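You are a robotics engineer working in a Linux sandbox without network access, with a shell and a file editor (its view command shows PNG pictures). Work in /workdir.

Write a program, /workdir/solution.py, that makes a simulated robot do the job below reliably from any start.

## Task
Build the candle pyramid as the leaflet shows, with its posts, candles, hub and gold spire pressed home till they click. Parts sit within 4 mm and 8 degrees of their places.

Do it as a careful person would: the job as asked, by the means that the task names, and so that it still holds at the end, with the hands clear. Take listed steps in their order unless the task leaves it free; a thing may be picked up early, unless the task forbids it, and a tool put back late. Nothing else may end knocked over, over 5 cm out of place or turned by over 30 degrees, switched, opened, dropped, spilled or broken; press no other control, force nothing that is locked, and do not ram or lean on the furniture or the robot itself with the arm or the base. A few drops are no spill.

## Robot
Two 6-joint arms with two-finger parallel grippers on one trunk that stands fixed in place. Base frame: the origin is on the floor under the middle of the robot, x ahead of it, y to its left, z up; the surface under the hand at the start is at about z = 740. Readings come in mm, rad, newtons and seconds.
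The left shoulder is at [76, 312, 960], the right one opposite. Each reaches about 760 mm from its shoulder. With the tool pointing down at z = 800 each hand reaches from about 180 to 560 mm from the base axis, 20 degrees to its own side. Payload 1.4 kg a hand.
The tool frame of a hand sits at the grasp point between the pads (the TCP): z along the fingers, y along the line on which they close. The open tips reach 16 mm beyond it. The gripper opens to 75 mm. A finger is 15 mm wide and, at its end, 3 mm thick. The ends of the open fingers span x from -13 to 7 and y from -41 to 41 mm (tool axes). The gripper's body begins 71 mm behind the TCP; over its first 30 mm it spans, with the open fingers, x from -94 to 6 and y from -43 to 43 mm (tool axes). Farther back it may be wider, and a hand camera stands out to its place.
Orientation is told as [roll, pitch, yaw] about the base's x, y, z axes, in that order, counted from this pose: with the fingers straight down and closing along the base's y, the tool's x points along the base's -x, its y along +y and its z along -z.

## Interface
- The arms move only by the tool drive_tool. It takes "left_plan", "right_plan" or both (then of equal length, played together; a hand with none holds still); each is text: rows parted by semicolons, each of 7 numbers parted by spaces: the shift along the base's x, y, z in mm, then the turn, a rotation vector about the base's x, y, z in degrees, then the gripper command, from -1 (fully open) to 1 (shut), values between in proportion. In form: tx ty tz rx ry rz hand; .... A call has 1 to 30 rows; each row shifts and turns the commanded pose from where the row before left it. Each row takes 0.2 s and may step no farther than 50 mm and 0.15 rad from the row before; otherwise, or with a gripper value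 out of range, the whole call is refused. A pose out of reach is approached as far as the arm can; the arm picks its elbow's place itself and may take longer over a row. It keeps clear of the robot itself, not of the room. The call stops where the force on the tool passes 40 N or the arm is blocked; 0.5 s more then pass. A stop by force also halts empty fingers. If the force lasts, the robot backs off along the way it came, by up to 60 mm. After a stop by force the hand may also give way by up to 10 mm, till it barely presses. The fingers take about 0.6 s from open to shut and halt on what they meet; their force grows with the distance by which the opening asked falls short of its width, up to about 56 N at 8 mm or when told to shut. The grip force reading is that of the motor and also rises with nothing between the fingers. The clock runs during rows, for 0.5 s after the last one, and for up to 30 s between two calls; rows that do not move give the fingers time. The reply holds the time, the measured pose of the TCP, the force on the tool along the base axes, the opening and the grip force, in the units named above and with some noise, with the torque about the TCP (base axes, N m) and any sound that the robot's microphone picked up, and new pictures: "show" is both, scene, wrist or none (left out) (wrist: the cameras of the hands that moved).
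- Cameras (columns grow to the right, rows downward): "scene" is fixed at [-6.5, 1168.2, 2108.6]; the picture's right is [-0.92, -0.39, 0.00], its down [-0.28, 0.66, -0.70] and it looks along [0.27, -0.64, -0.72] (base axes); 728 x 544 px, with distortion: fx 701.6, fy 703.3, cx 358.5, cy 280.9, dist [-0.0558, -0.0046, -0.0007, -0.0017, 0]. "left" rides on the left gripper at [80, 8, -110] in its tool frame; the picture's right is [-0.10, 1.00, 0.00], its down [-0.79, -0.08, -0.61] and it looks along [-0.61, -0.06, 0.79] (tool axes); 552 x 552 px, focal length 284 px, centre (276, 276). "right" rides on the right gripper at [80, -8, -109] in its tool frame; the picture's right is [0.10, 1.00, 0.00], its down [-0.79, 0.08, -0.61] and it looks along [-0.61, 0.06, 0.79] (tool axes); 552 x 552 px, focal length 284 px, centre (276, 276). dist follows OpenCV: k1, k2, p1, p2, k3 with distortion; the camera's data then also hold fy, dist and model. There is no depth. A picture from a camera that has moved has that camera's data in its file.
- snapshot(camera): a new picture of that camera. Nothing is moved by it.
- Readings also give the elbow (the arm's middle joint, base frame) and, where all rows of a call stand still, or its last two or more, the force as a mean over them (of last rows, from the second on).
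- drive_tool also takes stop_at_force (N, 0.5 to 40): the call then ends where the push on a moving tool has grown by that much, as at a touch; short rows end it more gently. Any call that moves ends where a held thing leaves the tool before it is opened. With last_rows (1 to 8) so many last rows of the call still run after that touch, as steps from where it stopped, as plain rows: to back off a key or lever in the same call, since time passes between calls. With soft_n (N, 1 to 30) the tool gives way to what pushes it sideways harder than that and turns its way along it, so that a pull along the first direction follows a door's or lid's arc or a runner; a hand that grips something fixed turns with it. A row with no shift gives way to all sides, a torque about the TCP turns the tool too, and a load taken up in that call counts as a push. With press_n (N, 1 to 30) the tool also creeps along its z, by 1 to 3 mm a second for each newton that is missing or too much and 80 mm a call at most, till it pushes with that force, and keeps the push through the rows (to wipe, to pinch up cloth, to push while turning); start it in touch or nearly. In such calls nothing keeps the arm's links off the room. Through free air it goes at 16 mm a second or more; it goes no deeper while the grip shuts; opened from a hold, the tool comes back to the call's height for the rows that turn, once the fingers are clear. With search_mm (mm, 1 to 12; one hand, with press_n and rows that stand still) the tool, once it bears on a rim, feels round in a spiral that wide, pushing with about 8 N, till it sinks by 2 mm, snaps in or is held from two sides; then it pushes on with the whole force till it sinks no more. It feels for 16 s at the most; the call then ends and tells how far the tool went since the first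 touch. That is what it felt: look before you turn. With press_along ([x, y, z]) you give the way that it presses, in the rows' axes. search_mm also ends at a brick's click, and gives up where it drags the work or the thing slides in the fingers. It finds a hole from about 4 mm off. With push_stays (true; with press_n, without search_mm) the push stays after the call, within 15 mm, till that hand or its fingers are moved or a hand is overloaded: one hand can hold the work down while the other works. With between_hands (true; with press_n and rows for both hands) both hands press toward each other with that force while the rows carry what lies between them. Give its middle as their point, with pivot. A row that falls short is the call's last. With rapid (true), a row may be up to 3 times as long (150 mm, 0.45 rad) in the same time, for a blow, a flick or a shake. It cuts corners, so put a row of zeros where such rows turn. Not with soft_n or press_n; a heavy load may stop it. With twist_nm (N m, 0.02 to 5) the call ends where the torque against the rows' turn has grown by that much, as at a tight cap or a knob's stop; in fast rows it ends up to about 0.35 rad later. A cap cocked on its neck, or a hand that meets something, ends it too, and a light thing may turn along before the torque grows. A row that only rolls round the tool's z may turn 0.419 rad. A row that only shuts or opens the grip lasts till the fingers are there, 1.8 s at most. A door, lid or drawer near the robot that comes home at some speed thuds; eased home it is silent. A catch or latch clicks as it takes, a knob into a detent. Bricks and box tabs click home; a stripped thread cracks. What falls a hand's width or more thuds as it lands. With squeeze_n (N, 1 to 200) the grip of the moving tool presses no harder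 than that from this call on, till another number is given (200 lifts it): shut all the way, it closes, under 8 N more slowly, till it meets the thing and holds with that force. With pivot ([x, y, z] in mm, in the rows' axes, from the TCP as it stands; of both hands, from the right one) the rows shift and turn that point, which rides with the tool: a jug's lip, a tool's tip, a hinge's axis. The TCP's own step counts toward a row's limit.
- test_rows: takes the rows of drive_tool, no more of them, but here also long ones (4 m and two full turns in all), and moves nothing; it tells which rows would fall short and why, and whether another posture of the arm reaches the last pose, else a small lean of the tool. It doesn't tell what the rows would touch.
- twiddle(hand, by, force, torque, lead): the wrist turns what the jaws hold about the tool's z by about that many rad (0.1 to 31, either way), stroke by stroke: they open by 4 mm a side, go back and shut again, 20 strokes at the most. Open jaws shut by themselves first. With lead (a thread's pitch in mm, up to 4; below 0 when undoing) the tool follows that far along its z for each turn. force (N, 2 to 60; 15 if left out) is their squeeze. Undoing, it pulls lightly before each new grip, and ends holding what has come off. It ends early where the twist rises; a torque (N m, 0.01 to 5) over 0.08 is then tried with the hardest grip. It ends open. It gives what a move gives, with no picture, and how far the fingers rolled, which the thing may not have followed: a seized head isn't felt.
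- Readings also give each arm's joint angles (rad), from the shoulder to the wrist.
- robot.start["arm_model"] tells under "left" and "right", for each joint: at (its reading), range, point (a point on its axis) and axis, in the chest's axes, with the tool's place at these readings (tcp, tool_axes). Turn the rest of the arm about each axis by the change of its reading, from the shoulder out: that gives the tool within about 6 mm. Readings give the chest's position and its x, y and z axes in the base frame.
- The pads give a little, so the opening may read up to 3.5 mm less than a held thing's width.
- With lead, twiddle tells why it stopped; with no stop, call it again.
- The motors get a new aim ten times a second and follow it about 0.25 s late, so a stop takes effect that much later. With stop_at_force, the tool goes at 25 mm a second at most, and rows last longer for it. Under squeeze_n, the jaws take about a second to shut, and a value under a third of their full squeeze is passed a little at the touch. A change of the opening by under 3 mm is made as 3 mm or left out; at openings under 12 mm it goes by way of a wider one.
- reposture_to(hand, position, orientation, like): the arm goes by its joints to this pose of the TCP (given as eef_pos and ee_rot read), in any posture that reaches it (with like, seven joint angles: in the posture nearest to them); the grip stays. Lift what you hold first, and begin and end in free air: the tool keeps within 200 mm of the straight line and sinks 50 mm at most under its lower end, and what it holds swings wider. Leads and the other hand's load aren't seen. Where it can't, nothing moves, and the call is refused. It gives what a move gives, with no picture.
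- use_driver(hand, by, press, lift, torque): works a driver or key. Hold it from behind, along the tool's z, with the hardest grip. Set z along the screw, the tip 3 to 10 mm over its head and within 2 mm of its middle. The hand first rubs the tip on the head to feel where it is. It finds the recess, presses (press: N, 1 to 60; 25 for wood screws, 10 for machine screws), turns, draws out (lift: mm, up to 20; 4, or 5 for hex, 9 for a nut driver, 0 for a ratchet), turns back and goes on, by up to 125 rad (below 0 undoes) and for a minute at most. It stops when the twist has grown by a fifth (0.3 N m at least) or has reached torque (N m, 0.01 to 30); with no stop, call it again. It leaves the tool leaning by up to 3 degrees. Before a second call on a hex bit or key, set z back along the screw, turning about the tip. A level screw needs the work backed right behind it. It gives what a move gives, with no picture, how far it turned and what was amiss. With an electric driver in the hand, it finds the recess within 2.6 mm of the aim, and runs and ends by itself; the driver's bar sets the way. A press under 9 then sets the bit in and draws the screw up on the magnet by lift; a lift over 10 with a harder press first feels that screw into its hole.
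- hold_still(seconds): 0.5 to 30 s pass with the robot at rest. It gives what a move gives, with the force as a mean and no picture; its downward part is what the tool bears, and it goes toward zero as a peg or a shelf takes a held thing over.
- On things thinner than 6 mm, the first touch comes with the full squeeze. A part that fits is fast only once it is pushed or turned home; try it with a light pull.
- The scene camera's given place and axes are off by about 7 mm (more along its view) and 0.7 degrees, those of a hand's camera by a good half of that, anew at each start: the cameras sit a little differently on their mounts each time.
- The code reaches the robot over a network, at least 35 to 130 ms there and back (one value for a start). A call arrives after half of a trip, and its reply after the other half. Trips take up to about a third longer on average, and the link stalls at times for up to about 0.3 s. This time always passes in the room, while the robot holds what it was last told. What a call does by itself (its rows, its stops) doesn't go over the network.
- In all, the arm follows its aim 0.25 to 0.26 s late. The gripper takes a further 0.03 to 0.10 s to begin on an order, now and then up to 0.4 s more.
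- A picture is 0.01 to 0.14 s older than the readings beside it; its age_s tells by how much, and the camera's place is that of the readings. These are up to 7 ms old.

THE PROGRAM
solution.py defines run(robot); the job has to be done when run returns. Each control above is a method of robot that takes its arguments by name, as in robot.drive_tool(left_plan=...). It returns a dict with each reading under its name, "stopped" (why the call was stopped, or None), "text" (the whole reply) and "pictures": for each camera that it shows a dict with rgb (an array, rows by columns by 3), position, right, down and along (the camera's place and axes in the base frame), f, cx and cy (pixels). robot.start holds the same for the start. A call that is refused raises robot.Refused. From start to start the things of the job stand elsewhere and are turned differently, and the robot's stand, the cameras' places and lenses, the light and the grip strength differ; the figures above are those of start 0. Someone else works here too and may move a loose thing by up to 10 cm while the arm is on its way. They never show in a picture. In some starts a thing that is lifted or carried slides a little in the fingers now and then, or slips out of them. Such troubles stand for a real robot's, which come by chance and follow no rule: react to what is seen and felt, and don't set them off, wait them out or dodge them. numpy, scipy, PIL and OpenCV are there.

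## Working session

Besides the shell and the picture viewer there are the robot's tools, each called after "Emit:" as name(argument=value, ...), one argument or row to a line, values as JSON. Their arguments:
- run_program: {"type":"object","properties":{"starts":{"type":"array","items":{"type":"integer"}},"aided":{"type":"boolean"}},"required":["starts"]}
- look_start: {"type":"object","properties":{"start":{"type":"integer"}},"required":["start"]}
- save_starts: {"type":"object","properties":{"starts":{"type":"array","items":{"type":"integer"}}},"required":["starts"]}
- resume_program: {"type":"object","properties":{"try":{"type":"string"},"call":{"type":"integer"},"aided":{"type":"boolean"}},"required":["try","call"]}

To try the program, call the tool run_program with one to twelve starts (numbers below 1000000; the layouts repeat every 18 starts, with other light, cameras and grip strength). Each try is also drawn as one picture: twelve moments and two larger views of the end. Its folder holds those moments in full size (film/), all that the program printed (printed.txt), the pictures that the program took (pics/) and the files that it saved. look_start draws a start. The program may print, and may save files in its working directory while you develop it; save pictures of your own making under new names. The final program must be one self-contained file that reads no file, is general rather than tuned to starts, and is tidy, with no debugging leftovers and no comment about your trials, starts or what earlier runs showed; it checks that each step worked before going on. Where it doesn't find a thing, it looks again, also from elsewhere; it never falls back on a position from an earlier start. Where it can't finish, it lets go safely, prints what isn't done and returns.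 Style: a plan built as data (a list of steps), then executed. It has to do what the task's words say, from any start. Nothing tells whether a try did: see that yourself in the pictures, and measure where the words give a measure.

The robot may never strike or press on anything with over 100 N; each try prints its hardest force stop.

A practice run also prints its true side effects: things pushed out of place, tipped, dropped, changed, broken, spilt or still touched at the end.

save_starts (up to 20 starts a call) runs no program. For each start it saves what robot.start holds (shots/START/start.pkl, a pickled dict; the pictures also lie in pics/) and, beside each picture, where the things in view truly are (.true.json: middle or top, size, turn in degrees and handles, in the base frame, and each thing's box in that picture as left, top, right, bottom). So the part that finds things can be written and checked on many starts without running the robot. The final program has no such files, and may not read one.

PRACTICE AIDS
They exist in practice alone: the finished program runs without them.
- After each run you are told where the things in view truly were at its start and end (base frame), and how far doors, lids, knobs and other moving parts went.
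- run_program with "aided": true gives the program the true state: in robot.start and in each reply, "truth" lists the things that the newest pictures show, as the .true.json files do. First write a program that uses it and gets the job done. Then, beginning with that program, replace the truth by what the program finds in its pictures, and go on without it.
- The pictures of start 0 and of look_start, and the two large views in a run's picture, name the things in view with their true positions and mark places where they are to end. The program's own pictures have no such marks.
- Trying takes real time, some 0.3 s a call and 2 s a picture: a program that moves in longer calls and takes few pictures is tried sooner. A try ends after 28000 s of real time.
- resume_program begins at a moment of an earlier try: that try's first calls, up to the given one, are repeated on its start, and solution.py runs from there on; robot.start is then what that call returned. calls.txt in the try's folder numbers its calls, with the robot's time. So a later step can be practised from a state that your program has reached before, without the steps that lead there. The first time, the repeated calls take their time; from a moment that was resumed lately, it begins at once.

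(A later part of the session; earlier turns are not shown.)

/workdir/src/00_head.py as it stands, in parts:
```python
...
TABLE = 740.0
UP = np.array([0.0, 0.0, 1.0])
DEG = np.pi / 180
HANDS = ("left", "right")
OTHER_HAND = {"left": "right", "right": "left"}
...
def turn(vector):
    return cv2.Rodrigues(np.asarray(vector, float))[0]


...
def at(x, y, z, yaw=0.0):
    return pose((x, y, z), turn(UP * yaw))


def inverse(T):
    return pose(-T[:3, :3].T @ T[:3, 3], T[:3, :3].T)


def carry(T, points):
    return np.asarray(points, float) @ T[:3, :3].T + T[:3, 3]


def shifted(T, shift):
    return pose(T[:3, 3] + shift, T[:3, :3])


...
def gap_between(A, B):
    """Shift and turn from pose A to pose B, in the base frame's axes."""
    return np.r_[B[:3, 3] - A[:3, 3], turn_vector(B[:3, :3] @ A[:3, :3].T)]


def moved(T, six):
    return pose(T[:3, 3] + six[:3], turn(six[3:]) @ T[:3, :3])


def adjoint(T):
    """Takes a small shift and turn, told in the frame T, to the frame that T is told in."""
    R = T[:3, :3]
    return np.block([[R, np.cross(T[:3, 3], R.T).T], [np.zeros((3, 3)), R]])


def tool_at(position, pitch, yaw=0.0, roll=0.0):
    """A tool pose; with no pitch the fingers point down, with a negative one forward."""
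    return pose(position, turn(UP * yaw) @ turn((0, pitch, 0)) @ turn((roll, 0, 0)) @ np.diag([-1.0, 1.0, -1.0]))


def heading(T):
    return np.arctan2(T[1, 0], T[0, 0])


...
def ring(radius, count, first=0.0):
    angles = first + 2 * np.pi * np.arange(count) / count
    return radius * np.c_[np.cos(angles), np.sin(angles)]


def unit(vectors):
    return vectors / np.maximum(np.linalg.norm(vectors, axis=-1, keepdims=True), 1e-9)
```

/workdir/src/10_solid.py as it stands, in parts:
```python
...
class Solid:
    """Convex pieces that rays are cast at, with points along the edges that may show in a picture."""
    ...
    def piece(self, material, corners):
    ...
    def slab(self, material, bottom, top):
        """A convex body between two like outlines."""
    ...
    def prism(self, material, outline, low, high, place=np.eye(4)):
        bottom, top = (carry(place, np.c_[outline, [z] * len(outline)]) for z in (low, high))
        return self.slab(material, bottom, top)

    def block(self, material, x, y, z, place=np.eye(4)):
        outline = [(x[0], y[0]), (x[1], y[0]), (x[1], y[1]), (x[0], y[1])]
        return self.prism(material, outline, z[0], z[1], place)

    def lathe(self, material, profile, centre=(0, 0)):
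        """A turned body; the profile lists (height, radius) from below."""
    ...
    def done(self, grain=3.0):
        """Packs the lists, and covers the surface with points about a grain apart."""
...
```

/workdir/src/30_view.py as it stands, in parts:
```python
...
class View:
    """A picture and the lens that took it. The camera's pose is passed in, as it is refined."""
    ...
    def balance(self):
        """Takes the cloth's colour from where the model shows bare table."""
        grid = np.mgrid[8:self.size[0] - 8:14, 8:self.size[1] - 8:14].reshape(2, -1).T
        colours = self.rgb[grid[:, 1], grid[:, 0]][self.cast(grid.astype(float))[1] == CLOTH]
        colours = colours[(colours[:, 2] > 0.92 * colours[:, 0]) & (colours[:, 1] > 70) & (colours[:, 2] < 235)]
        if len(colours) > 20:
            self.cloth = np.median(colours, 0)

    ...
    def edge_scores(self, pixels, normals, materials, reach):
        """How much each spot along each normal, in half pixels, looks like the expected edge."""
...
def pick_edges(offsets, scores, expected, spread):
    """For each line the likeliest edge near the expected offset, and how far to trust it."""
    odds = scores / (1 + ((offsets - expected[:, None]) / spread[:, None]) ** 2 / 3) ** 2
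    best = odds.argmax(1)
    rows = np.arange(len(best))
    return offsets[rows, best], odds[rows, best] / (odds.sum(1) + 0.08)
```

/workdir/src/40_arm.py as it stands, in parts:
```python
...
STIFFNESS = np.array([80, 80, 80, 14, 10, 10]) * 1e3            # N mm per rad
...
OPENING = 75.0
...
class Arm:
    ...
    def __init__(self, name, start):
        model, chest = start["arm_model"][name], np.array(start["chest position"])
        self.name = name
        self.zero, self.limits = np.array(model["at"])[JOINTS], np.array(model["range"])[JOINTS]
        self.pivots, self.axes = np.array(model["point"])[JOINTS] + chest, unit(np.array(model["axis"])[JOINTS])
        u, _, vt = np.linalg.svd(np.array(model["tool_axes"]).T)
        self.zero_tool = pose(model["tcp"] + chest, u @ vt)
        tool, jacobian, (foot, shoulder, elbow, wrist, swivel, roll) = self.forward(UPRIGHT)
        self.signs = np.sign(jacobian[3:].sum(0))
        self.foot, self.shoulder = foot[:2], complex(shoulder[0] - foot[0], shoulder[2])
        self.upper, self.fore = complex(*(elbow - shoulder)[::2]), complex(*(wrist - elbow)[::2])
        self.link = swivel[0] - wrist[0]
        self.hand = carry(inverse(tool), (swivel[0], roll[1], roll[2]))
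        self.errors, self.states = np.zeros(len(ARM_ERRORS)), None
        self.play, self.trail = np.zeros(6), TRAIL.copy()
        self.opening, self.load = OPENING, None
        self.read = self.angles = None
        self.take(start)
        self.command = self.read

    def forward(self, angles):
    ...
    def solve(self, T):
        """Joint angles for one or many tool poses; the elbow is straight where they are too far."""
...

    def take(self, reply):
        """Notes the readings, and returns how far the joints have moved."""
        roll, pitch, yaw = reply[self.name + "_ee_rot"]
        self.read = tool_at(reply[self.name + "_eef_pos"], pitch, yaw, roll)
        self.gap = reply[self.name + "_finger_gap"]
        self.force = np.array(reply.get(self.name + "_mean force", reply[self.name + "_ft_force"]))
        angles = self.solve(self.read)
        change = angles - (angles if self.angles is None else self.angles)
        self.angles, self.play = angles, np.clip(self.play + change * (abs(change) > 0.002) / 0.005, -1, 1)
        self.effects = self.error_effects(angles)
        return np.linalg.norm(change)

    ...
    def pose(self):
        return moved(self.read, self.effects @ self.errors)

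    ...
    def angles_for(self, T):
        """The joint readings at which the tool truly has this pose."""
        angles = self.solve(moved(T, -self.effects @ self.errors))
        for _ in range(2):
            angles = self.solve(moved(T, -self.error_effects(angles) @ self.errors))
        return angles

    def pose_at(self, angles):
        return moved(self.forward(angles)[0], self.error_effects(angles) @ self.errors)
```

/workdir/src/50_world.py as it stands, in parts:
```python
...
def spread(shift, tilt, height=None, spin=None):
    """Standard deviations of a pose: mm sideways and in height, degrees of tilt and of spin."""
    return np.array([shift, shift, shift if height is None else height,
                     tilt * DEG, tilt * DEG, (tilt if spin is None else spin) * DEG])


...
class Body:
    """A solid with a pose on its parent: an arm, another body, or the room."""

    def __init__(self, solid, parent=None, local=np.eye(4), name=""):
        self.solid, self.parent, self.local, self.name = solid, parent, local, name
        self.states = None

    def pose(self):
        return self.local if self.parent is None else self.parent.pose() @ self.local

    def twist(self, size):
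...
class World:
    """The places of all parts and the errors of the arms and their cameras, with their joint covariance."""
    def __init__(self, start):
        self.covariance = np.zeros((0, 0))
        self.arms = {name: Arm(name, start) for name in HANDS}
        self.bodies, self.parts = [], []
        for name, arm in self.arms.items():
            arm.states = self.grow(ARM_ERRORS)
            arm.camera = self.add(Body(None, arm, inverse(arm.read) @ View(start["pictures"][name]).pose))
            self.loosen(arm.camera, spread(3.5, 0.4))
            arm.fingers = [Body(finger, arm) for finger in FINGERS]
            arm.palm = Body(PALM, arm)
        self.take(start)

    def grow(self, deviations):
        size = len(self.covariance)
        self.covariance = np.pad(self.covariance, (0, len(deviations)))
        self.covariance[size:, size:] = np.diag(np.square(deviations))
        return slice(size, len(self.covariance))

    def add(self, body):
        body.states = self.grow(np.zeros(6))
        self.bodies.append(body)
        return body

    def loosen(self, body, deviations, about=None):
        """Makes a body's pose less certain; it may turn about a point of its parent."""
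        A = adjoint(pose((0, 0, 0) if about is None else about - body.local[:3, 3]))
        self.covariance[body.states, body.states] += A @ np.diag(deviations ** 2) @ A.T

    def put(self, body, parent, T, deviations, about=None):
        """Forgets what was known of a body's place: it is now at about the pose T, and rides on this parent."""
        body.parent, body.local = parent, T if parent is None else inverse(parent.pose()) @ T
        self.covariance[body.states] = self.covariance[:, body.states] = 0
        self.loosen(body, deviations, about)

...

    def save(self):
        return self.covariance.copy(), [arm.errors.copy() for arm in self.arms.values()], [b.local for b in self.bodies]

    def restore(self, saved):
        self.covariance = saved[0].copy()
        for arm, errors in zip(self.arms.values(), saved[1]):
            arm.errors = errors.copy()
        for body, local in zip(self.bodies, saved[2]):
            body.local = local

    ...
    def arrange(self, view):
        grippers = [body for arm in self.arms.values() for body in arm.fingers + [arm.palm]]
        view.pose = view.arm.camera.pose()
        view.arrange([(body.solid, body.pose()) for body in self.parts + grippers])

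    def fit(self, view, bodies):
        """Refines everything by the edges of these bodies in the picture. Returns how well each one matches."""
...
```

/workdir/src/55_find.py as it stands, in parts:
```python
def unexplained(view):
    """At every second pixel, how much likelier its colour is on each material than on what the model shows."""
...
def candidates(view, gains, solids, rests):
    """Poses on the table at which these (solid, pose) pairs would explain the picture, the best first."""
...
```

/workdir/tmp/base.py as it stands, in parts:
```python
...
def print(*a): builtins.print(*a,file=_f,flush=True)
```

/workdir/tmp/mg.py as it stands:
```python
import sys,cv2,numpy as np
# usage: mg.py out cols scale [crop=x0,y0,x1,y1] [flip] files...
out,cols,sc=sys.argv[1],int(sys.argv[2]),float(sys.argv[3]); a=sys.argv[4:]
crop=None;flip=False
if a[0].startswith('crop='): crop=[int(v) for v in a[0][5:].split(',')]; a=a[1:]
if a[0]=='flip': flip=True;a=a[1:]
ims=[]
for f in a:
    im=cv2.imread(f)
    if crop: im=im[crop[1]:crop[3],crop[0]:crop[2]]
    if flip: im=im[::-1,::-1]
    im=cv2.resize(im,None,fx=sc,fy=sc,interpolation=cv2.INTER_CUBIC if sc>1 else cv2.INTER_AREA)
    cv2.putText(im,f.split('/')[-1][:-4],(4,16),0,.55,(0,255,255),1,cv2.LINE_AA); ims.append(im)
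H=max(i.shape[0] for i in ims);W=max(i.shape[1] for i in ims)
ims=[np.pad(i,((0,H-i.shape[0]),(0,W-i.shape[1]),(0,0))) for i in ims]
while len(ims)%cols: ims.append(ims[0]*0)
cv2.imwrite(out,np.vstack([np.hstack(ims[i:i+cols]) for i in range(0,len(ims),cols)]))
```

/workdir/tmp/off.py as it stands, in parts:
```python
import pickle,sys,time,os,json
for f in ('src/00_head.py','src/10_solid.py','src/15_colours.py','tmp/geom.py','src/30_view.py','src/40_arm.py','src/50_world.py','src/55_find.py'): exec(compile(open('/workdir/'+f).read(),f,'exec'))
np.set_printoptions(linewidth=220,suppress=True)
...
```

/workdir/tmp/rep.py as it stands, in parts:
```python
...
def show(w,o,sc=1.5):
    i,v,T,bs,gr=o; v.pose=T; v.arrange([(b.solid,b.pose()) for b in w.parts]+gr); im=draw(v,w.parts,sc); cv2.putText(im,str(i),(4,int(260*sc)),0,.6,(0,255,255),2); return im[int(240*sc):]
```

```bash
cd /workdir && cat > src/20_shapes.py <<'E'


# ---------------------------------------------------------------- the kit

BASE_TOP, WASHER_TOP, DISC_TOP, POST_TOP, SHAFT_TOP, HUB_TOP = 19.4, 21.8, 7.6, 126.2, 149.7, 23.6
HOLES, CUPS, PEGS = ring(66.2, 3), ring(88.0, 3, 60 * DEG), ring(31.0, 3, 60 * DEG)
SLOT = 20.0


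def base_solid():
    solid = Solid().prism(WALNUT, ring(115, 6), 0, BASE_TOP)
    for hole, cup in zip(HOLES, CUPS):
        solid.hole(4.1, BASE_TOP, hole)
        solid.lathe(BRASS, [(BASE_TOP, 16.3), (21.2, 16.3), (21.2, 10.3), (32.5, 10.3)], cup)
    return solid.lathe(BRASS, [(BASE_TOP, 8), (WASHER_TOP, 8)]).lathe(STEEL, [(WASHER_TOP, 2.5), (62, 2.5), (64, 1)])


def turntable_solid():
    solid = Solid().lathe(WHITE, [(0, 46), (DISC_TOP, 46)])
    for peg in PEGS:
        solid.lathe(MAPLE, [(DISC_TOP, 2.3), (13.7, 2.3), (14.7, 1.3)], peg)
    return solid.lathe(MAPLE, [(DISC_TOP, 8.9), (51.5, 8.9), (57.8, 6.1), (SHAFT_TOP, 6.1), (SHAFT_TOP, 3.9),
                               (161, 3.9), (162, 2.9)])


def crown_solid():
    solid = Solid()
    outline = [(0, 0), (11.7, -20.2), (69.7, -11.7), (78.2, -5.4), (78.2, 5.4), (69.7, 11.7), (11.7, 20.2)]
    for k, hole in enumerate(HOLES):
        solid.prism(WALNUT, outline, 0, 10, at(0, 0, 0, k * 120 * DEG)).hole(3.8, 10, hole)
    return solid.hole(7.4, 10)


def hub_solid():
    solid = Solid().lathe(RED, [(0, 28.6), (HUB_TOP, 28.6)]).lathe(MAPLE, [(HUB_TOP, 2.9), (31, 2.9), (32, 1.9)])
    for k in range(6):
        solid.block(HOLE, (SLOT - 5.2, SLOT + 5.2), (-2.7, 2.7), (HUB_TOP - 0.1, HUB_TOP + 0.05), at(0, 0, 0, k * 60 * DEG))
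    return solid


def vane_solid():
    blade = [(11.8, -6), (70.4, -21.2), (81.8, -12.3), (81.8, 12.3), (70.4, 21.2), (11.8, 6)]
    solid = Solid().block(MAPLE, (-9.2, 12.3), (-4.8, 4.8), (0, 15.6)).block(MAPLE, (-4.5, 4.5), (-2, 2), (-18, 0))
    return solid.prism(MAPLE, blade, -0.9, 0.9, pose((0, 0, 9.9), turn((34 * DEG, 0, 0))))


def finger_solid(side):
    """A finger, by its cross sections: place along the tool, far and near edge, inner and outer face."""
    sections = [(16, -3.7, 6.5, 0, 2.8), (4, -14.8, 6.5, 0, 4.9), (-12, -29.2, 7, 0.8, 7.5), (-32, -46.7, 7, 1.9, 16),
                (-48, -52, 6.5, 1.5, 20), (-60, -94, 7, 2, 24), (-68, -94, 7, 2, 24)]
    rims = [np.array([(far, inner, z), (near, inner, z), (near, outer, z),
                      (far, inner + max(2, (outer - inner) * (0.6 if z > -50 else 1)), z)]) * (1, side, 1)
            for z, far, near, inner, outer in sections]
    solid = Solid()
    for k, pair in enumerate(zip(rims, rims[1:])):
        solid.slab(GRIPPER, *pair) if k < 3 else solid.piece(GRIPPER, np.vstack(pair))
    return solid


FINGERS = [finger_solid(side).done(4) for side in (1, -1)]
PALM = Solid().block(GRIPPER, (-80, 7), (-43, 43), (-88, -62)).lathe(GRIPPER, [(-260, 36), (-88, 30)], (-44, 0)).done(9)
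CAMERA = Solid().block(GRIPPER, (66, 108), (-24, 24), (-142, -98)).block(GRIPPER, (0, 70), (-14, 14), (-142, -112)).done(8)


class Kind:
    """A kind of thing.

    period: the turn about its axis after which it looks the same (0: any turn)
    holds: where the fingertips may lie on it, as (forward, height), the best first
    width: across the fingers; headings: from how many sides it can be gripped
    depth: how far it sinks into its seat; click: whether it is pressed home there
    """

    def __init__(self, name, solid, period=0.0, holds=(), width=0.0, headings=36, depth=0.0, click=False):
        self.name, self.solid, self.period = name, solid.done(), period * DEG
        self.holds, self.width, self.headings, self.depth, self.click = holds, width, headings, depth, click


BASE = Kind("base", base_solid(), 120)
POST_RACK = Kind("post rack", Solid().block(CHERRY, (-51.9, 51.9), (-80, 80), (0, 17.9)), 360)
VANE_RACK = Kind("vane rack", Solid().block(CHERRY, (-22.1, 46.3), (-137.7, 137.7), (0, 22.9)), 360)
TURNTABLE = Kind("turntable", turntable_solid(), 120, [(0, 85), (0, 100), (0, 120)], 12, depth=42)
FIR = Kind("fir", Solid().lathe(MAPLE, [(0, 10.1), (9.8, 10.1)]).lathe(
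    GREEN, [(9.8, 11.9), (22.8, 7.1), (22.8, 10.1), (35.8, 5), (35.8, 7.7), (54, 0.6)]), 0, [(0, 4.5)], 24, depth=7)
TOADSTOOL = Kind("toadstool", Solid().lathe(MAPLE, [(0, 10.1), (9.6, 10.1)]).lathe(WHITE, [(9.6, 7), (27.6, 5.6)]).lathe(
    RED, [(27.6, 12.5), (32.6, 11.3), (37.7, 7.8), (41, 1)]), 0, [(0, 17)], 25, depth=7)
POST = Kind("post", Solid().lathe(MAPLE, [
    (-10, 2.6), (-9, 3.6), (0, 3.6), (0, 9), (16.7, 9), (23.3, 6.2), (49, 7.6), (99, 6.1), (108.7, 7.4), (POST_TOP, 7.4),
    (POST_TOP, 3), (136, 3), (137, 2)]), 0, [(0, 55), (0, 72), (0, 102)], 15, depth=10, click=True)
CANDLE = Kind("candle", Solid().lathe(RED, [(0, 6.8), (63.7, 6.8), (70, 3)]), 0, [(0, 32), (0, 44)], 13.6,
              depth=11, click=True)
CROWN = Kind("crown plate", crown_solid(), 120, [(42, 2.5), (-1, 0)][:1], 32, 3, depth=11)
HUB = Kind("hub", hub_solid(), 60, [(0, 5)], 57, depth=12, click=True)
VANE = Kind("vane", vane_solid(), 360, [(3, 3.5)], 9.6, 1, depth=18)
SPIRE = Kind("spire", Solid().lathe(BRASS, [
    (0, 7.6), (10.4, 7.6), (15, 4.4), (22, 7.6), (27.7, 7.9), (32.2, 5.2), (34.6, 2.9), (48.7, 1)]), 0, [(0, 19)], 15.6,
    depth=8, click=True)

RACKS = {POST_RACK: [(POST, at(30, y, 17.9)) for y in (-55, 0, 55)] + [(CANDLE, at(-30, y, 6)) for y in (-55, 0, 55)],
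         VANE_RACK: [(VANE, at(0, 46 * k - 115, 23.6)) for k in range(6)]}
E
cat > tmp/u9.py <<'E'
import pickle,sys,time,os,json,glob
for f in sorted(glob.glob('/workdir/src/[0-5]*.py')): exec(compile(open(f).read(),f,'exec'))
print([(k.name,len(k.solid.skin),len(k.solid.points)) for k in (BASE,POST_RACK,VANE_RACK,TURNTABLE,POST,CROWN,HUB,VANE)],len(FINGERS[0].skin),len(PALM.skin),len(CAMERA.skin))
E
time python tmp/u9.py; python tmp/mg.py tmp/a.png 2 1.3 flip tmp/006_start6/{100l,100r,102l,102r}.png
```

```text
[('base', 9915, 830), ('post rack', 4592, 240), ('vane rack', 5784, 312), ('turntable', 2892, 318), ('post', 1042, 182), ('crown plate', 2046, 502), ('hub', 1132, 302), ('vane', 689, 230)] 1005 852 290
real	0m0.406s
user	0m0.532s
sys	0m0.037s
```

View /workdir/tmp/a.png

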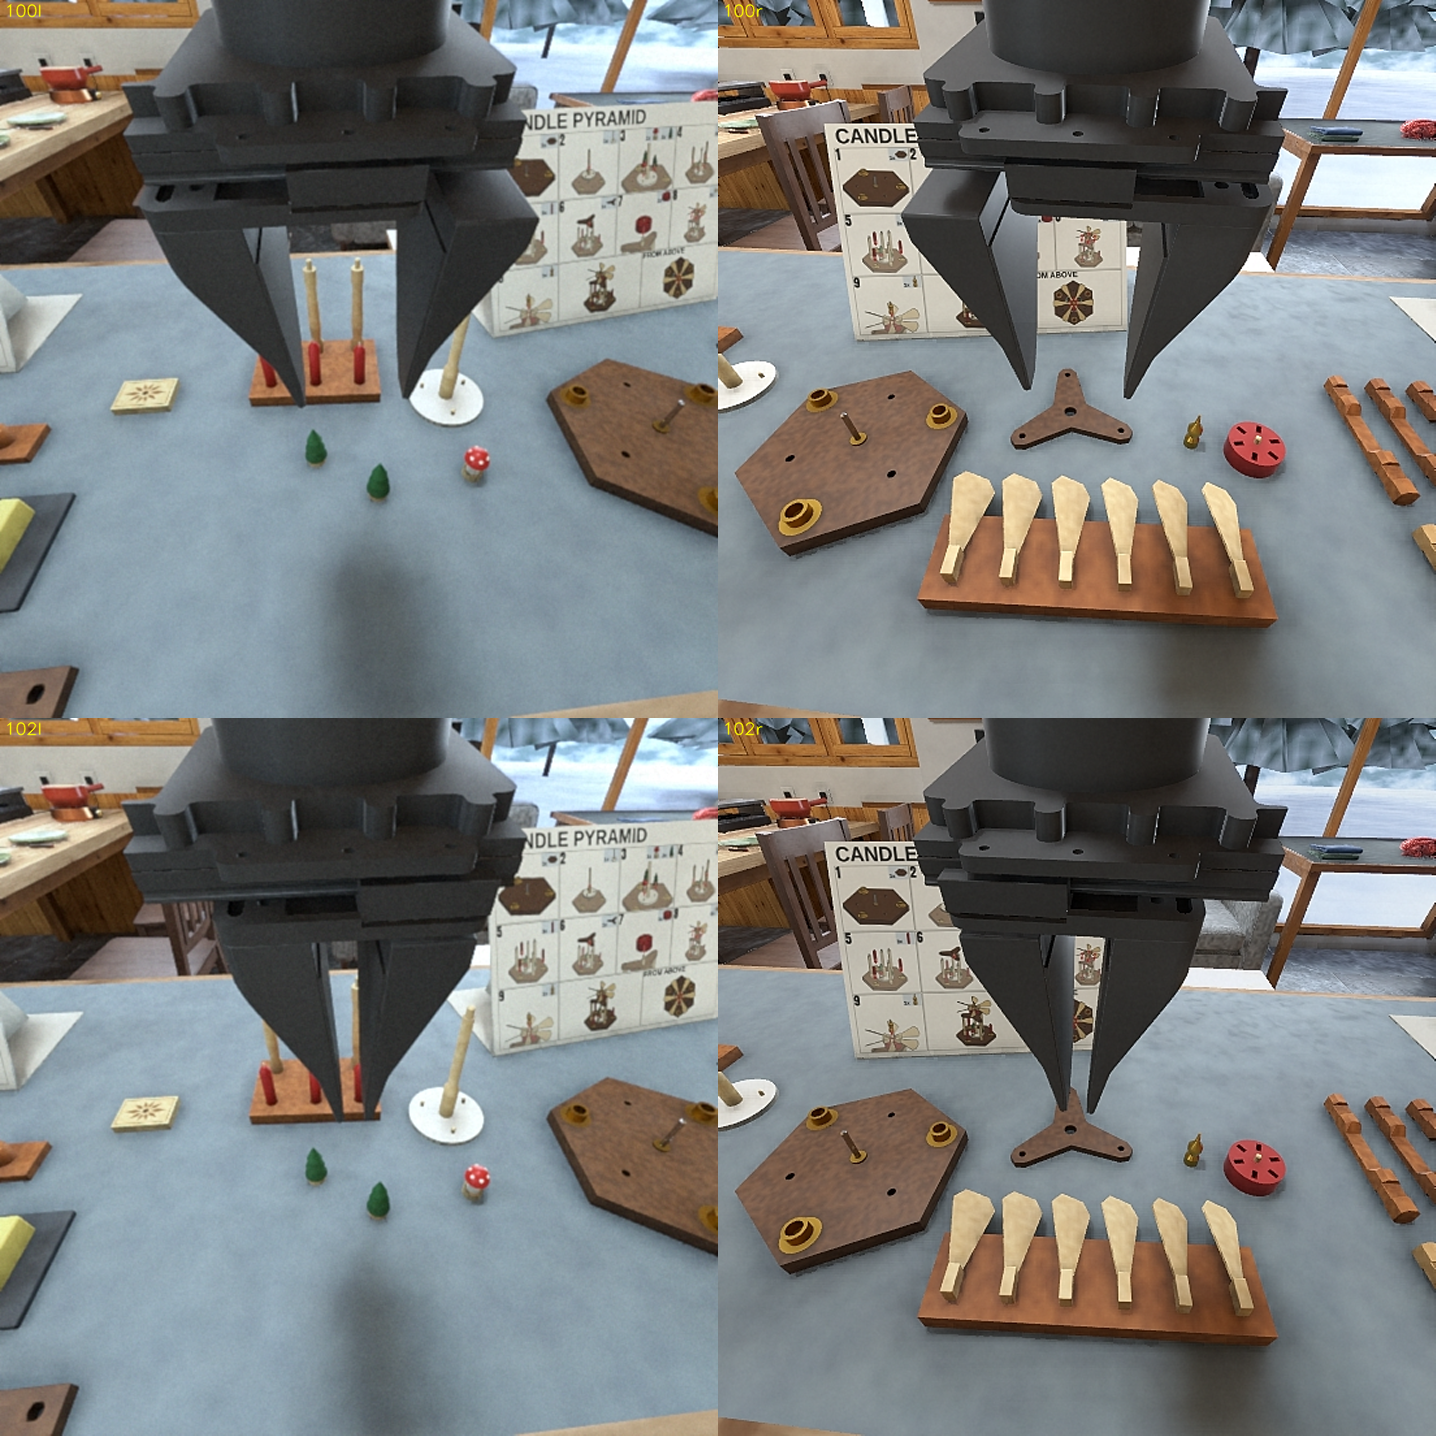

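```bash
cd /workdir && python - <<'E'
s=open('src/50_world.py').read()
s=s.replace('''    def __init__(self, solid, parent=None, local=np.eye(4), name=""):
        self.solid, self.parent, self.local, self.name = solid, parent, local, name
        self.states = None

    def pose(self):
        return self.local if self.parent is None else self.parent.pose() @ self.local
''','''    def __init__(self, solid, parent=None, local=np.eye(4), kind=None):
        self.solid, self.parent, self.local, self.kind = solid, parent, local, kind
        self.states, self.seat, self.found = None, None, parent is not None

    def pose(self):
        return self.local if self.parent is None else self.parent.pose() @ self.local

    def chain(self):
        """This body and the bodies that it rests on."""
        return [self] + (self.parent.chain() if isinstance(self.parent, Body) else [])
''')
s=s.replace("self.bodies, self.parts = [], []","self.bodies, self.kit = [], []")
s=s.replace('''            arm.palm = Body(PALM, arm)
        self.take(start)
''','''            arm.palm = Body(PALM, arm)
        self.take(start)
        for kind in LOOSE:
            thing = self.add(Body(kind.solid, kind=kind))
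            self.kit.append(thing)
            for member, local in RACKS.get(kind, ()):
                self.kit.append(self.add(Body(member.solid, thing, local, member)))
                self.loosen(self.kit[-1], spread(0.4, 1.5, 0.3))

    @property
    def parts(self):
        return [body for body in self.kit if body.chain()[-1].found]

    def all(self, kind):
        return [body for body in self.kit if body.kind is kind]

    def family(self, body):
        return [other for other in self.kit if body in other.chain()]
''')
a=s.index('    def put('); b=s.index('    def take(')
s=s[:a]+'''    def put(self, body, parent, T, deviations, twist=None):
        """The body is now at about the pose T and rides on this parent.

        What was known of its place is forgotten, unless the twist tells with which errors it goes.
        """
        size = len(self.covariance)
        body.parent, body.local, body.found = parent, T if parent is None else inverse(parent.pose()) @ T, True
        link = np.eye(size)
        link[body.states] = 0
        if twist is not None:
            frame = pose(T[:3, 3], T[:3, :3] @ body.local[:3, :3].T)
            link[body.states] = adjoint(inverse(frame)) @ (twist - (0 if parent is None else parent.twist(size)))
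        self.covariance = link @ self.covariance @ link.T
        self.loosen(body, deviations)

    def hand_over(self, body, parent, deviations):
        self.put(body, parent, body.pose(), deviations, body.twist(len(self.covariance)))

    def put_as_seen(self, body, T, view):
        """Puts a body on the table where a picture shows it, and so with that camera's errors."""
        ray, follow = T[:3, 3] - view.pose[:3, 3], np.diag([1.0, 1, 1, 0, 0, 1])
        follow[:3, :3] -= np.outer(ray, UP) / ray[2]
        twist = adjoint(pose(T[:3, 3])) @ follow @ adjoint(pose(-T[:3, 3])) @ view.arm.camera.twist(len(self.covariance))
        lies = T[2, 2] < 0.9
        self.put(body, None, T, spread(5, 4 if lies else 0.05, 1 if lies else 0.05, 6), twist)

'''+s[b:]
s=s.replace("[b.local for b in self.bodies]","places").replace('''    def save(self):
''','''    def save(self):
        places = [(body.parent, body.local, body.found) for body in self.bodies]
''').replace('''        for body, local in zip(self.bodies, saved[2]):
            body.local = local''','''        for body, place in zip(self.bodies, saved[2]):
            body.parent, body.local, body.found = place''')
open('src/50_world.py','w').write(s)
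s=open('src/20_shapes.py').read()
s+="LOOSE = [BASE, VANE_RACK, POST_RACK, CROWN, TURNTABLE, HUB, FIR, FIR, TOADSTOOL, SPIRE]\n"
s=s.replace("[(42, 2.5), (-1, 0)][:1]","[(42, 2.5)]")
open('src/20_shapes.py','w').write(s)
s=open('src/40_arm.py').read()
s=s.replace("self.command = self.read\n","self.command = self.angles - self.trail.mean(0)\n")
open('src/40_arm.py','w').write(s+'\n')
E
cat > src/60_sight.py <<'E'


# ---------------------------------------------------------------- seeing

class Trouble(Exception):
    """Something went wrong that a new look and another try may mend."""


SEEN, SURE = 0.3, 0.45              # shares of a model's edges that the picture bears out


def rests(kind, lying=False):
    """The poses in which a thing may rest on the table at the origin."""
    if not lying:
        yaws = np.arange(-45, 46, 9) if kind in RACKS else np.arange(0, max(kind.period / DEG, 1), 12)
        return [at(0, 0, 0, yaw * DEG) for yaw in (yaws if kind not in (HUB, TURNTABLE) else [0])]
    return []


def merit(quality, bodies):
    """The share of these bodies' edges that matched, and how many edge points show."""
    pairs = np.array([quality[body] for body in bodies if body in quality]).reshape(-1, 2)
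    return pairs[:, 0] @ pairs[:, 1] / max(pairs[:, 1].sum(), 1), pairs[:, 1].sum()


class Sight:
    """Keeps the world up to date with the hand cameras' pictures."""

    def __init__(self, robot, world):
        self.robot, self.world = robot, world
        self.quality = {}

    def picture(self, arm):
        view = View(self.robot.snapshot(camera=arm.name)["pictures"][arm.name])
        view.arm = arm
        return view

    def calibrate(self, arm):
        """Finds from the fingers' edges how the camera sits on its mount."""
        view = self.picture(arm)
        for _ in range(2):
            self.world.fit(view, arm.fingers)

    def refine(self, view):
        """Fits all parts to the picture, without heeding those that do not match it."""
        world = self.world
        saved = world.save()
        self.quality = world.fit(view, world.parts)
        good = [body for body, (share, _) in self.quality.items() if share > SEEN]
        if len(good) < len(self.quality):
            world.restore(saved)
            self.quality.update(world.fit(view, good))

    def look(self, arm, *needed):
        """Takes a picture. What is not where it was is sought in it; the needed things have to show."""
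        world, view = self.world, self.picture(arm)
        for body in world.parts:
            if body.parent is None:
                world.loosen(body, spread(0.1, 0, 0, 0.05))
        self.refine(view)
        for body in [body for body in world.parts if body.parent is None or body in needed]:
            share, count = merit(self.quality, [body])
            if share < SURE and count >= (10 if body in needed else 40):
                self.mend(view, body)
        for body in needed:
            if merit(self.quality, [body])[0] < SEEN:
                raise Trouble(f"the {body.kind.name} does not show where it should")
        return view

    def mend(self, view, body):
        """Tries whether a body that matches poorly has slipped a little, or has been moved."""
        world, family = self.world, self.world.family(body)
        saved, before = world.save(), merit(self.quality, family)[0]
        world.loosen(body, spread(6, 0, 0, 4) if body.parent is None else spread(3, 4))
        quality = world.fit(view, family)
        if merit(quality, family)[0] > max(SURE, before + 0.08):
            self.refine(view)
            return
        world.restore(saved)
        if body.parent is None and before < SEEN:
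            if self.locate(view, body, near=body.pose()):
                self.refine(view)

    def locate(self, view, body, near=None, lying=False):
        """Seeks a thing on the table in this picture, and returns whether it was found."""
        world, family = self.world, self.world.family(body)
        saved, old = world.save(), body.pose()
        solids = [(member.solid, inverse(old) @ member.pose()) for member in family]
        body.found = False
        world.arrange(view)
        view.balance()
        guesses = [old] if near is not None else []
        guesses = [at(0, 0, 0, heading(old) + k * 9 * DEG) for k in range(-5, 6)] if len(family) > 1 and guesses else None
        tried, best = [], (SURE, None)
        for _, T in candidates(view, unexplained(view), solids, guesses or rests(body.kind, lying)):
            gaps = [gap_between(T, other) for other in tried]
            if len(tried) == 4 or any(np.linalg.norm(gap * (1, 1, 1, 40, 40, 40)) < 14 for gap in gaps):
                continue
            if near is not None and np.linalg.norm(gap_between(T, near)[:2]) > 140:
                continue
            tried.append(T)
            world.put_as_seen(body, T, view)
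            world.fit(view, family)
            if body.kind in (HUB, TURNTABLE) and len(family) == 1:
                self.find_spin(view, body)
            share, count = merit(world.fit(view, family), family)
            if share > best[0] and count >= 14:
                best = share, world.save()
            world.restore(saved)
        world.restore(best[1] or saved)
        return best[1] is not None

    def match(self, view, bodies):
        """The share of these bodies' edges that the picture shows just where they are thought to be."""
        self.world.arrange(view)
        trusts = [0.0]
        for body in bodies:
            _, pixels, normals, materials = view.outline(body.solid, body.pose())
            if len(pixels):
                offsets, scores = view.edge_scores(pixels, normals, materials, 4)
                trusts += list(pick_edges(offsets, scores, np.zeros(len(pixels)), np.full(len(pixels), 1.5))[1])
        return np.mean(trusts)

    def find_spin(self, view, body):
        """Turns a body about its axis to where its pegs or slots match the picture best."""
        local, family = body.local, self.world.family(body)
        period = body.kind.period if len(family) == 1 else 2 * np.pi

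        def match_at(spin):
            body.local = local @ at(0, 0, 0, spin)
            return self.match(view, family)

        match_at(max(np.arange(-period / 2, period / 2, 5 * DEG), key=match_at))
        self.world.loosen(body, spread(0, 0, 0, 3))
E
cat > src/65_moves.py <<'E'


# ---------------------------------------------------------------- moving

def gripper_points(opening):
    """Points on the fingers and on the rest of the gripper, in the tool's frame."""
    fingers = [finger.skin[::3] + (0, side * opening / 2, 0) for side, finger in zip((1, -1), FINGERS)]
    return np.vstack(fingers), np.vstack([PALM.skin, CAMERA.skin])


class Obstacles:
    """The table and the surfaces of some (solid, pose) pairs."""

    def __init__(self, solids):
        self.tree = cKDTree(np.vstack([carry(T, solid.skin) for solid, T in solids] + [np.zeros((1, 3))]))

    def clearance(self, points, enough=25.0):
        return min(self.tree.query(points, distance_upper_bound=enough)[0].min(), points[:, 2].min() - TABLE, enough)


def placed(bodies):
    return [(body.solid, body.pose()) for body in bodies]


class Moves:
    """Drives the arms. Friction leaves each joint short of its command, so commands lead by as much."""

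    def __init__(self, robot, world):
        self.robot, self.world = robot, world
        self.clicked = False

    def send(self, arm, commands):
        """Plays a list of joint commands, one row each, or more where a step is too long."""
        rows, last, grip = [], arm.forward(arm.command)[0], 1 - 2 * arm.opening / OPENING
        for command in commands:
            T = arm.forward(command)[0]
            step = gap_between(last, T)
            count = int(max(np.linalg.norm(step[:3]) / 48, np.linalg.norm(step[3:]) / 0.145)) + 1
            rows += [" ".join(f"{x:.4f}" for x in (*step[:3] / count, *step[3:] / count / DEG, grip))] * count
            last = T
        for first in range(0, len(rows), 30):
            reply = self.robot.drive_tool(**{arm.name + "_plan": ";".join(rows[first:first + 30])})
            self.world.take(reply)
            self.clicked |= "click" in reply["text"]
            if reply["stopped"] or "out of reach" in reply["text"]:
                arm.command = arm.angles
                raise Trouble(f"the {arm.name} arm stopped short")
        arm.command = commands[-1]

    def glide(self, arm, path, stride=40.0, free=True):
        """Goes through these joint readings. In free air it learns by how much the joints trail."""
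        commands, last, run = [arm.command], arm.angles, np.zeros(6)
        for goal in path:
            way = goal - last
            moving = abs(way) > 0.0008
            run = np.where(moving & (way * run < 0), 0, run) + way * moving
            lead = np.where(run > 0, arm.trail[1], arm.trail[0])
            length = np.linalg.norm(gap_between(arm.forward(last)[0], arm.forward(goal)[0])[:3])
            count = int(max(length, 350 * abs(way).max()) / stride) + 1
            for k in range(0 if len(commands) == 1 else 1, count + 1):
                commands.append(np.where(run != 0, last + way * k / count - lead, commands[-1]))
            last = goal
        self.send(arm, commands[1:] + commands[-1:])
        rest = arm.angles - arm.command
        if free and abs(arm.angles - last).max() > 0.06:
            arm.command = arm.angles - lead
        elif free:
            for row, way in enumerate((run < -0.004, run > 0.004)):
                arm.trail[row] += 0.45 * way * (rest - arm.trail[row])

    def line(self, arm, *goals, stride=15.0, free=True):
        """Goes along straight lines through these true poses of the tool."""
        path, T = [], arm.pose()
        for goal in goals:
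            step = gap_between(T, goal)
            count = int(max(np.linalg.norm(step[:3]), 150 * np.linalg.norm(step[3:])) / stride) + 1
            path += [arm.angles_for(moved(T, step * (k + 1) / count)) for k in range(count)]
            T = goal
        if arm.slack(np.array(path)).min() < -0.1:
            raise Trouble(f"the {arm.name} arm does not reach")
        self.glide(arm, path, 1.5 * stride, free)

    def rise(self, arm, height):
        self.line(arm, shifted(arm.pose(), UP * height), free=False)

    def settle(self, arm, goal, point, tolerance, tries=4):
        """Comes down to the goal, till the point of the tool lies that near to its place sideways."""
        for attempt in range(tries):
            error = carry(goal, point) - carry(arm.pose(), point)
            if np.linalg.norm(error[:2]) < tolerance and abs(error[2]) < 1.2:
                return
            self.line(arm, *([shifted(goal, UP * 6)] if attempt or error[2] > -6 or np.linalg.norm(error[:2]) > 2 else []), goal)

    def bear(self, arm, angles, force, point):
        """The command with which the arm, held at these readings, pushes with a force at a point of the tool."""
        T, jacobian, _ = arm.forward(angles)
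        torque = jacobian.T @ np.r_[force, np.cross(T[:3, :3] @ point, force)]
        share = np.clip(0.5 + torque / STIFFNESS / (arm.trail[0] - arm.trail[1]), 0, 1)
        return angles + torque / STIFFNESS - share * arm.trail[1] - (1 - share) * arm.trail[0]

    def push(self, arm, force, point, sink=0.0):
        goal = self.bear(arm, arm.angles_for(shifted(arm.pose(), -UP * sink)), -UP * force, point)
        count = int(abs(goal - arm.command).max() / 0.04) + 1
        self.send(arm, list(np.linspace(arm.command, goal, count + 1)[1:]) + [goal])

    def relax(self, arm):
        self.push(arm, 0.0, np.zeros(3))

    def grip(self, arm, opening):
        arm.opening = min(opening, OPENING)
        self.send(arm, [arm.command])

    def travel(self, arm, goal):
        """Goes to a pose by the shortest of some arched ways that keeps clear of everything."""
        world = self.world
        other = world.arms[OTHER_HAND[arm.name]]
        things = [body for body in world.parts if body is not arm.load] + other.fingers + [other.palm]
        obstacles = Obstacles(placed(things) + [(CAMERA, other.pose())])
        cloud = np.vstack(gripper_points(max(arm.opening, arm.gap)))[::2]
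        if arm.load:
            cloud = np.vstack([cloud, carry(arm.load.local, arm.load.solid.skin[::3])])
        ends = (arm.pose(), goal)
        room = [obstacles.clearance(carry(T, cloud)) for T in ends]
        farthest = max(LEAFLET, *(beyond(carry(T, cloud)) for T in ends)) + 5

        def arch(T, height):
            inward = np.r_[unit(arm.foot - T[:2, 3]), 0]
            levels = sorted({0, min(height, 70), height})
            return [arm.angles_for(shifted(T, UP * level + inward * 0.7 * max(0, level - 70))) for level in levels]

        def shortfall(path):
            worst = 0.0
            for a, b in zip(path, path[1:]):
                for angles in np.linspace(a, b, int(abs(b - a).max() / 0.04) + 2)[1:]:
                    T = arm.pose_at(angles)
                    points = carry(T, cloud)
                    need = min(24, *(r - 2 + 0.25 * np.linalg.norm((T - end)[:3, 3]) for r, end in zip(room, ends)))
                    worst = max(worst, need - obstacles.clearance(points), beyond(points) - farthest)
                    if worst > 12:
                        return worst
            return worst

        ups, downs = ([arch(T, height) for height in (0, 35, 70, 120, 180, 240)] for T in ends)
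        paths = [np.array(up + down[::-1]) for up in ups for down in downs]
        paths = [path for path in paths if arm.slack(path[1:]).min() > -0.02]
        best = (12, None)
        for path in sorted(paths, key=lambda path: np.linalg.norm(np.diff(path, axis=0), axis=1).sum()):
            best = min(best, (shortfall(path), path), key=lambda pair: pair[0])
            if best[0] <= 0:
                break
        if best[1] is None:
            raise Trouble(f"the {arm.name} arm finds no clear way")
        self.glide(arm, best[1][1:])


LEAFLET = 650.0


def beyond(points):
    """How far the points reach toward the leaflet, which leans back behind the work."""
    return np.max(points[:, 0] - 0.25 * (points[:, 2] - TABLE) - 2 * np.maximum(abs(points[:, 1] + 100) - 300, 0))
E
cat > src/70_grips.py <<'E'


# ---------------------------------------------------------------- choosing grips

PITCHES = np.array([15, 22, 30, 37, 44, 50, 56, 62]) * DEG
LOWEST_CORNER = np.array([6.5, 0.0, 16.0])


def grips(kind):
    """Tool poses in a part's frame, by hold and pitch and then by heading, and a cost for each."""
    tools, costs = [], []
    for rank, (forward, height) in enumerate(kind.holds):
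        for pitch in PITCHES:
            tool = tool_at((forward - 1, 0, height), -pitch) @ pose(-LOWEST_CORNER)
            foot = carry(inverse(tool), -UP * 10) - (80, 0, -110)
            aslant = np.arccos(unit(foot) @ (-0.61, 0, 0.79))
            tools.append([at(0, 0, 0, 2 * np.pi * k / kind.headings) @ tool for k in range(kind.headings)])
            costs.append(0.2 * rank + 0.4 * ((pitch - 35 * DEG) / (25 * DEG)) ** 2 + lack(-aslant, -32 * DEG, 12 * DEG))
    return np.array(tools), np.array(costs)


def lack(value, enough, scale):
    return (np.maximum(enough - value, 0) / scale) ** 2


def hover_height(kind, T, tool):
    """How far over its grip the hand has to be for the fingertips to clear the part."""
    return max(45.0, carry(T, kind.solid.skin)[:, 2].max() - tool[2, 3] + 36)


class Access:
    """How well an arm can hold a part that has the pose T, for each grip. Collisions are checked on demand."""

    def __init__(self, arm, kind, T, obstacles, margin):
        self.arm, self.kind, self.pose, self.obstacles = arm, kind, T, obstacles
        self.grips, costs = grips(kind)
        self.fingers, self.body = gripper_points(min(kind.width + 2 * margin, OPENING))
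        tools = moved(np.eye(4), -np.r_[(arm.effects @ arm.errors)[:3], 0, 0, 0]) @ T @ self.grips
        tools[..., :3, :3] = turn(-(arm.effects @ arm.errors)[3:]) @ tools[..., :3, :3]
        angles = arm.solve(tools)
        tools[..., 2, 3] += 70
        slack = np.minimum(arm.slack(angles), arm.slack(arm.solve(tools)) + 0.04)
        self.cost = costs[:, None] + 2 * lack(slack, 0.3, 0.25) + 0.5 * (angles[..., 4] - np.pi / 2) ** 2 + 0.2 * angles[..., 5] ** 2
        self.cost[(slack < 0.06) | (T @ self.grips)[..., 2, 2].__gt__(-0.2)] = np.inf
        self.checked = np.zeros(self.cost.shape, bool)
        self.own = Obstacles([(kind.solid, T)])

    def check(self, index):
        if self.checked[index]:
            return
        self.checked[index] = True
        tool = self.pose @ self.grips[index]
        fingers, body = carry(tool, self.fingers), carry(tool, self.body)
        near = min(self.obstacles.clearance(fingers + UP * lift, 8) for lift in (0, 8, 20))
        far = min(self.own.clearance(body) + 4, *(self.obstacles.clearance(body + UP * lift) for lift in (0, 25, 50)))
        self.cost[index] += np.inf if near < 0.8 or far < 7 else lack(near, 7, 5) + 2 * lack(far, 22, 14)


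def best_grip(pick, place, period):
    """The cheapest grip that suits both ends, as (cost, grip at the pick, like grip at the place)."""
    rows, headings = pick.cost.shape
    stride = max(1, round(headings * period / (2 * np.pi)))
    while True:
        alike = place.cost.reshape(rows, -1, stride)
        total = pick.cost + np.tile(alike.min(1), headings // stride)
        row, side = np.unravel_index(total.argmin(), total.shape)
        other = alike[row, :, side % stride].argmin() * stride + side % stride
        if total.min() == np.inf or pick.checked[row, side] and place.checked[row, other]:
            return total.min(), pick.grips[row, side], place.grips[row, other]
        pick.check((row, side))
        place.check((row, other))
E
sed -i 's/(T @ self.grips)\[..., 2, 2\].__gt__(-0.2)/(tools[..., 2, 2] > -0.2)/' src/70_grips.py
cat > tmp/lib.py <<'E'
import pickle,sys,time,os,json,glob
for f in sorted(glob.glob('/workdir/src/[0-8]*.py')): exec(compile(open(f).read(),f,'exec'))
np.set_printoptions(linewidth=220,suppress=True,precision=2)
NAMES={'pyramid base':BASE,'turntable':TURNTABLE,'little fir':FIR,'little toadstool':TOADSTOOL,'crown plate':CROWN,'fan vane':VANE,'turned post':POST,'red candle':CANDLE,'fan hub':HUB}
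def shot(k):
    d=pickle.load(open(f'/workdir/shots/{k}/start.pkl','rb')); d['truth']=[t for c in ('scene','left','right') for t in json.load(open(f'/workdir/shots/{k}/pics/000_{c}.true.json'))['things']]; return d
def draw(v,bodies,sc=2,flip=True):
    im=cv2.resize(v.rgb.astype('u1')[:,:,::-1],None,fx=sc,fy=sc,interpolation=cv2.INTER_CUBIC)
    for b in bodies:
        s,T=b if isinstance(b,tuple) else (b.solid,b.pose())
        for p in v.outline(s,T)[1]:
            q=((p+.5)*sc-.5)*16; cv2.circle(im,tuple(int(x) for x in q),int(6*min(sc,2)),(255,0,255),-1,cv2.LINE_AA,4)
    return im[::-1,::-1].copy() if flip else im
E
cat > tmp/v1.py <<'E'
exec(open('/workdir/tmp/lib.py').read())
ims=[]
for k in map(int,sys.argv[1:]):
    st=shot(k); w=World(st); S=Sight(None,w)
    for h in HANDS:
        a=w.arms[h]; v=View(st['pictures'][h]); v.arm=a; t0=time.time()
        for _ in range(2): w.fit(v,a.fingers)
        S.refine(v); out=[]
        for b in w.kit:
            if b.parent is None and not b.found and S.locate(v,b):
                p=b.pose()[:2,3]; d=[np.hypot(*(p-t['centre'][:2])) for t in st['truth'] if NAMES.get(t['name']) is b.kind]
                out.append('%s %s %.2f d%s'%(b.kind.name,p.round().astype(int),S.match(v,w.family(b)),int(min(d)) if d else '?'))
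        print(k,h,'%.1fs'%(time.time()-t0),' | '.join(out),flush=True); w.arrange(v); ims.append(draw(v,w.parts,1)[200:])
while len(ims)%4: ims.append(ims[0]*0)
cv2.imwrite('/workdir/tmp/a%s.png'%sys.argv[1],np.vstack([np.hstack(ims[i:i+4]) for i in range(0,len(ims),4)]))
E
export OMP_NUM_THREADS=1; python tmp/v1.py 0 1 2 3 4 5 > tmp/o1 2>&1 & python tmp/v1.py 6 7 8 9 10 11; wait; cat tmp/o1
```

```text
Traceback (most recent call last):
  File "/workdir/tmp/v1.py", line 10, in <module>
    if b.parent is None and not b.found and S.locate(v,b):
                                            ~~~~~~~~^^^^^
  File "/workdir/src/60_sight.py", line 95, in locate
    for _, T in candidates(view, unexplained(view), solids, guesses or rests(body.kind, lying)):
                ~~~~~~~~~~^^^^^^^^^^^^^^^^^^^^^^^^^^^^^^^^^^^^^^^^^^^^^^^^^^^^^^^^^^^^^^^^^^^^^
  File "/workdir/src/55_find.py", line 51, in candidates
    score = sum(cv2.matchTemplate(cv2.warpAffine(gain, corner, size), np.float32(mask), cv2.TM_CCORR)
            ~~~^^^^^^^^^^^^^^^^^^^^^^^^^^^^^^^^^^^^^^^^^^^^^^^^^^^^^^^^^^^^^^^^^^^^^^^^^^^^^^^^^^^^^^
  File "/workdir/src/55_find.py", line 51, in <genexpr>
    score = sum(cv2.matchTemplate(cv2.warpAffine(gain, corner, size), np.float32(mask), cv2.TM_CCORR)
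                ~~~~~~~~~~~~~~~~~^^^^^^^^^^^^^^^^^^^^^^^^^^^^^^^^^^^^^^^^^^^^^^^^^^^^^^^^^^^^^^^^^^^^
cv2.error: OpenCV(4.12.0) /io/opencv/modules/imgproc/src/templmatch.cpp:1168: error: (-215:Assertion failed) (depth == CV_8U || depth == CV_32F) && type == _templ.type() && _img.dims() <= 2 in function 'matchTemplate'
Traceback (most recent call last):
  File "/workdir/tmp/v1.py", line 10, in <module>
    if b.parent is None and not b.found and S.locate(v,b):
                                            ~~~~~~~~^^^^^
  File "/workdir/src/60_sight.py", line 95, in locate
    for _, T in candidates(view, unexplained(view), solids, guesses or rests(body.kind, lying)):
                ~~~~~~~~~~^^^^^^^^^^^^^^^^^^^^^^^^^^^^^^^^^^^^^^^^^^^^^^^^^^^^^^^^^^^^^^^^^^^^^
  File "/workdir/src/55_find.py", line 51, in candidates
    score = sum(cv2.matchTemplate(cv2.warpAffine(gain, corner, size), np.float32(mask), cv2.TM_CCORR)
            ~~~^^^^^^^^^^^^^^^^^^^^^^^^^^^^^^^^^^^^^^^^^^^^^^^^^^^^^^^^^^^^^^^^^^^^^^^^^^^^^^^^^^^^^^
  File "/workdir/src/55_find.py", line 51, in <genexpr>
    score = sum(cv2.matchTemplate(cv2.warpAffine(gain, corner, size), np.float32(mask), cv2.TM_CCORR)
                ~~~~~~~~~~~~~~~~~^^^^^^^^^^^^^^^^^^^^^^^^^^^^^^^^^^^^^^^^^^^^^^^^^^^^^^^^^^^^^^^^^^^^
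cv2.error: OpenCV(4.12.0) /io/opencv/modules/imgproc/src/templmatch.cpp:1168: error: (-215:Assertion failed) (depth == CV_8U || depth == CV_32F) && type == _templ.type() && _img.dims() <= 2 in function 'matchTemplate'
```

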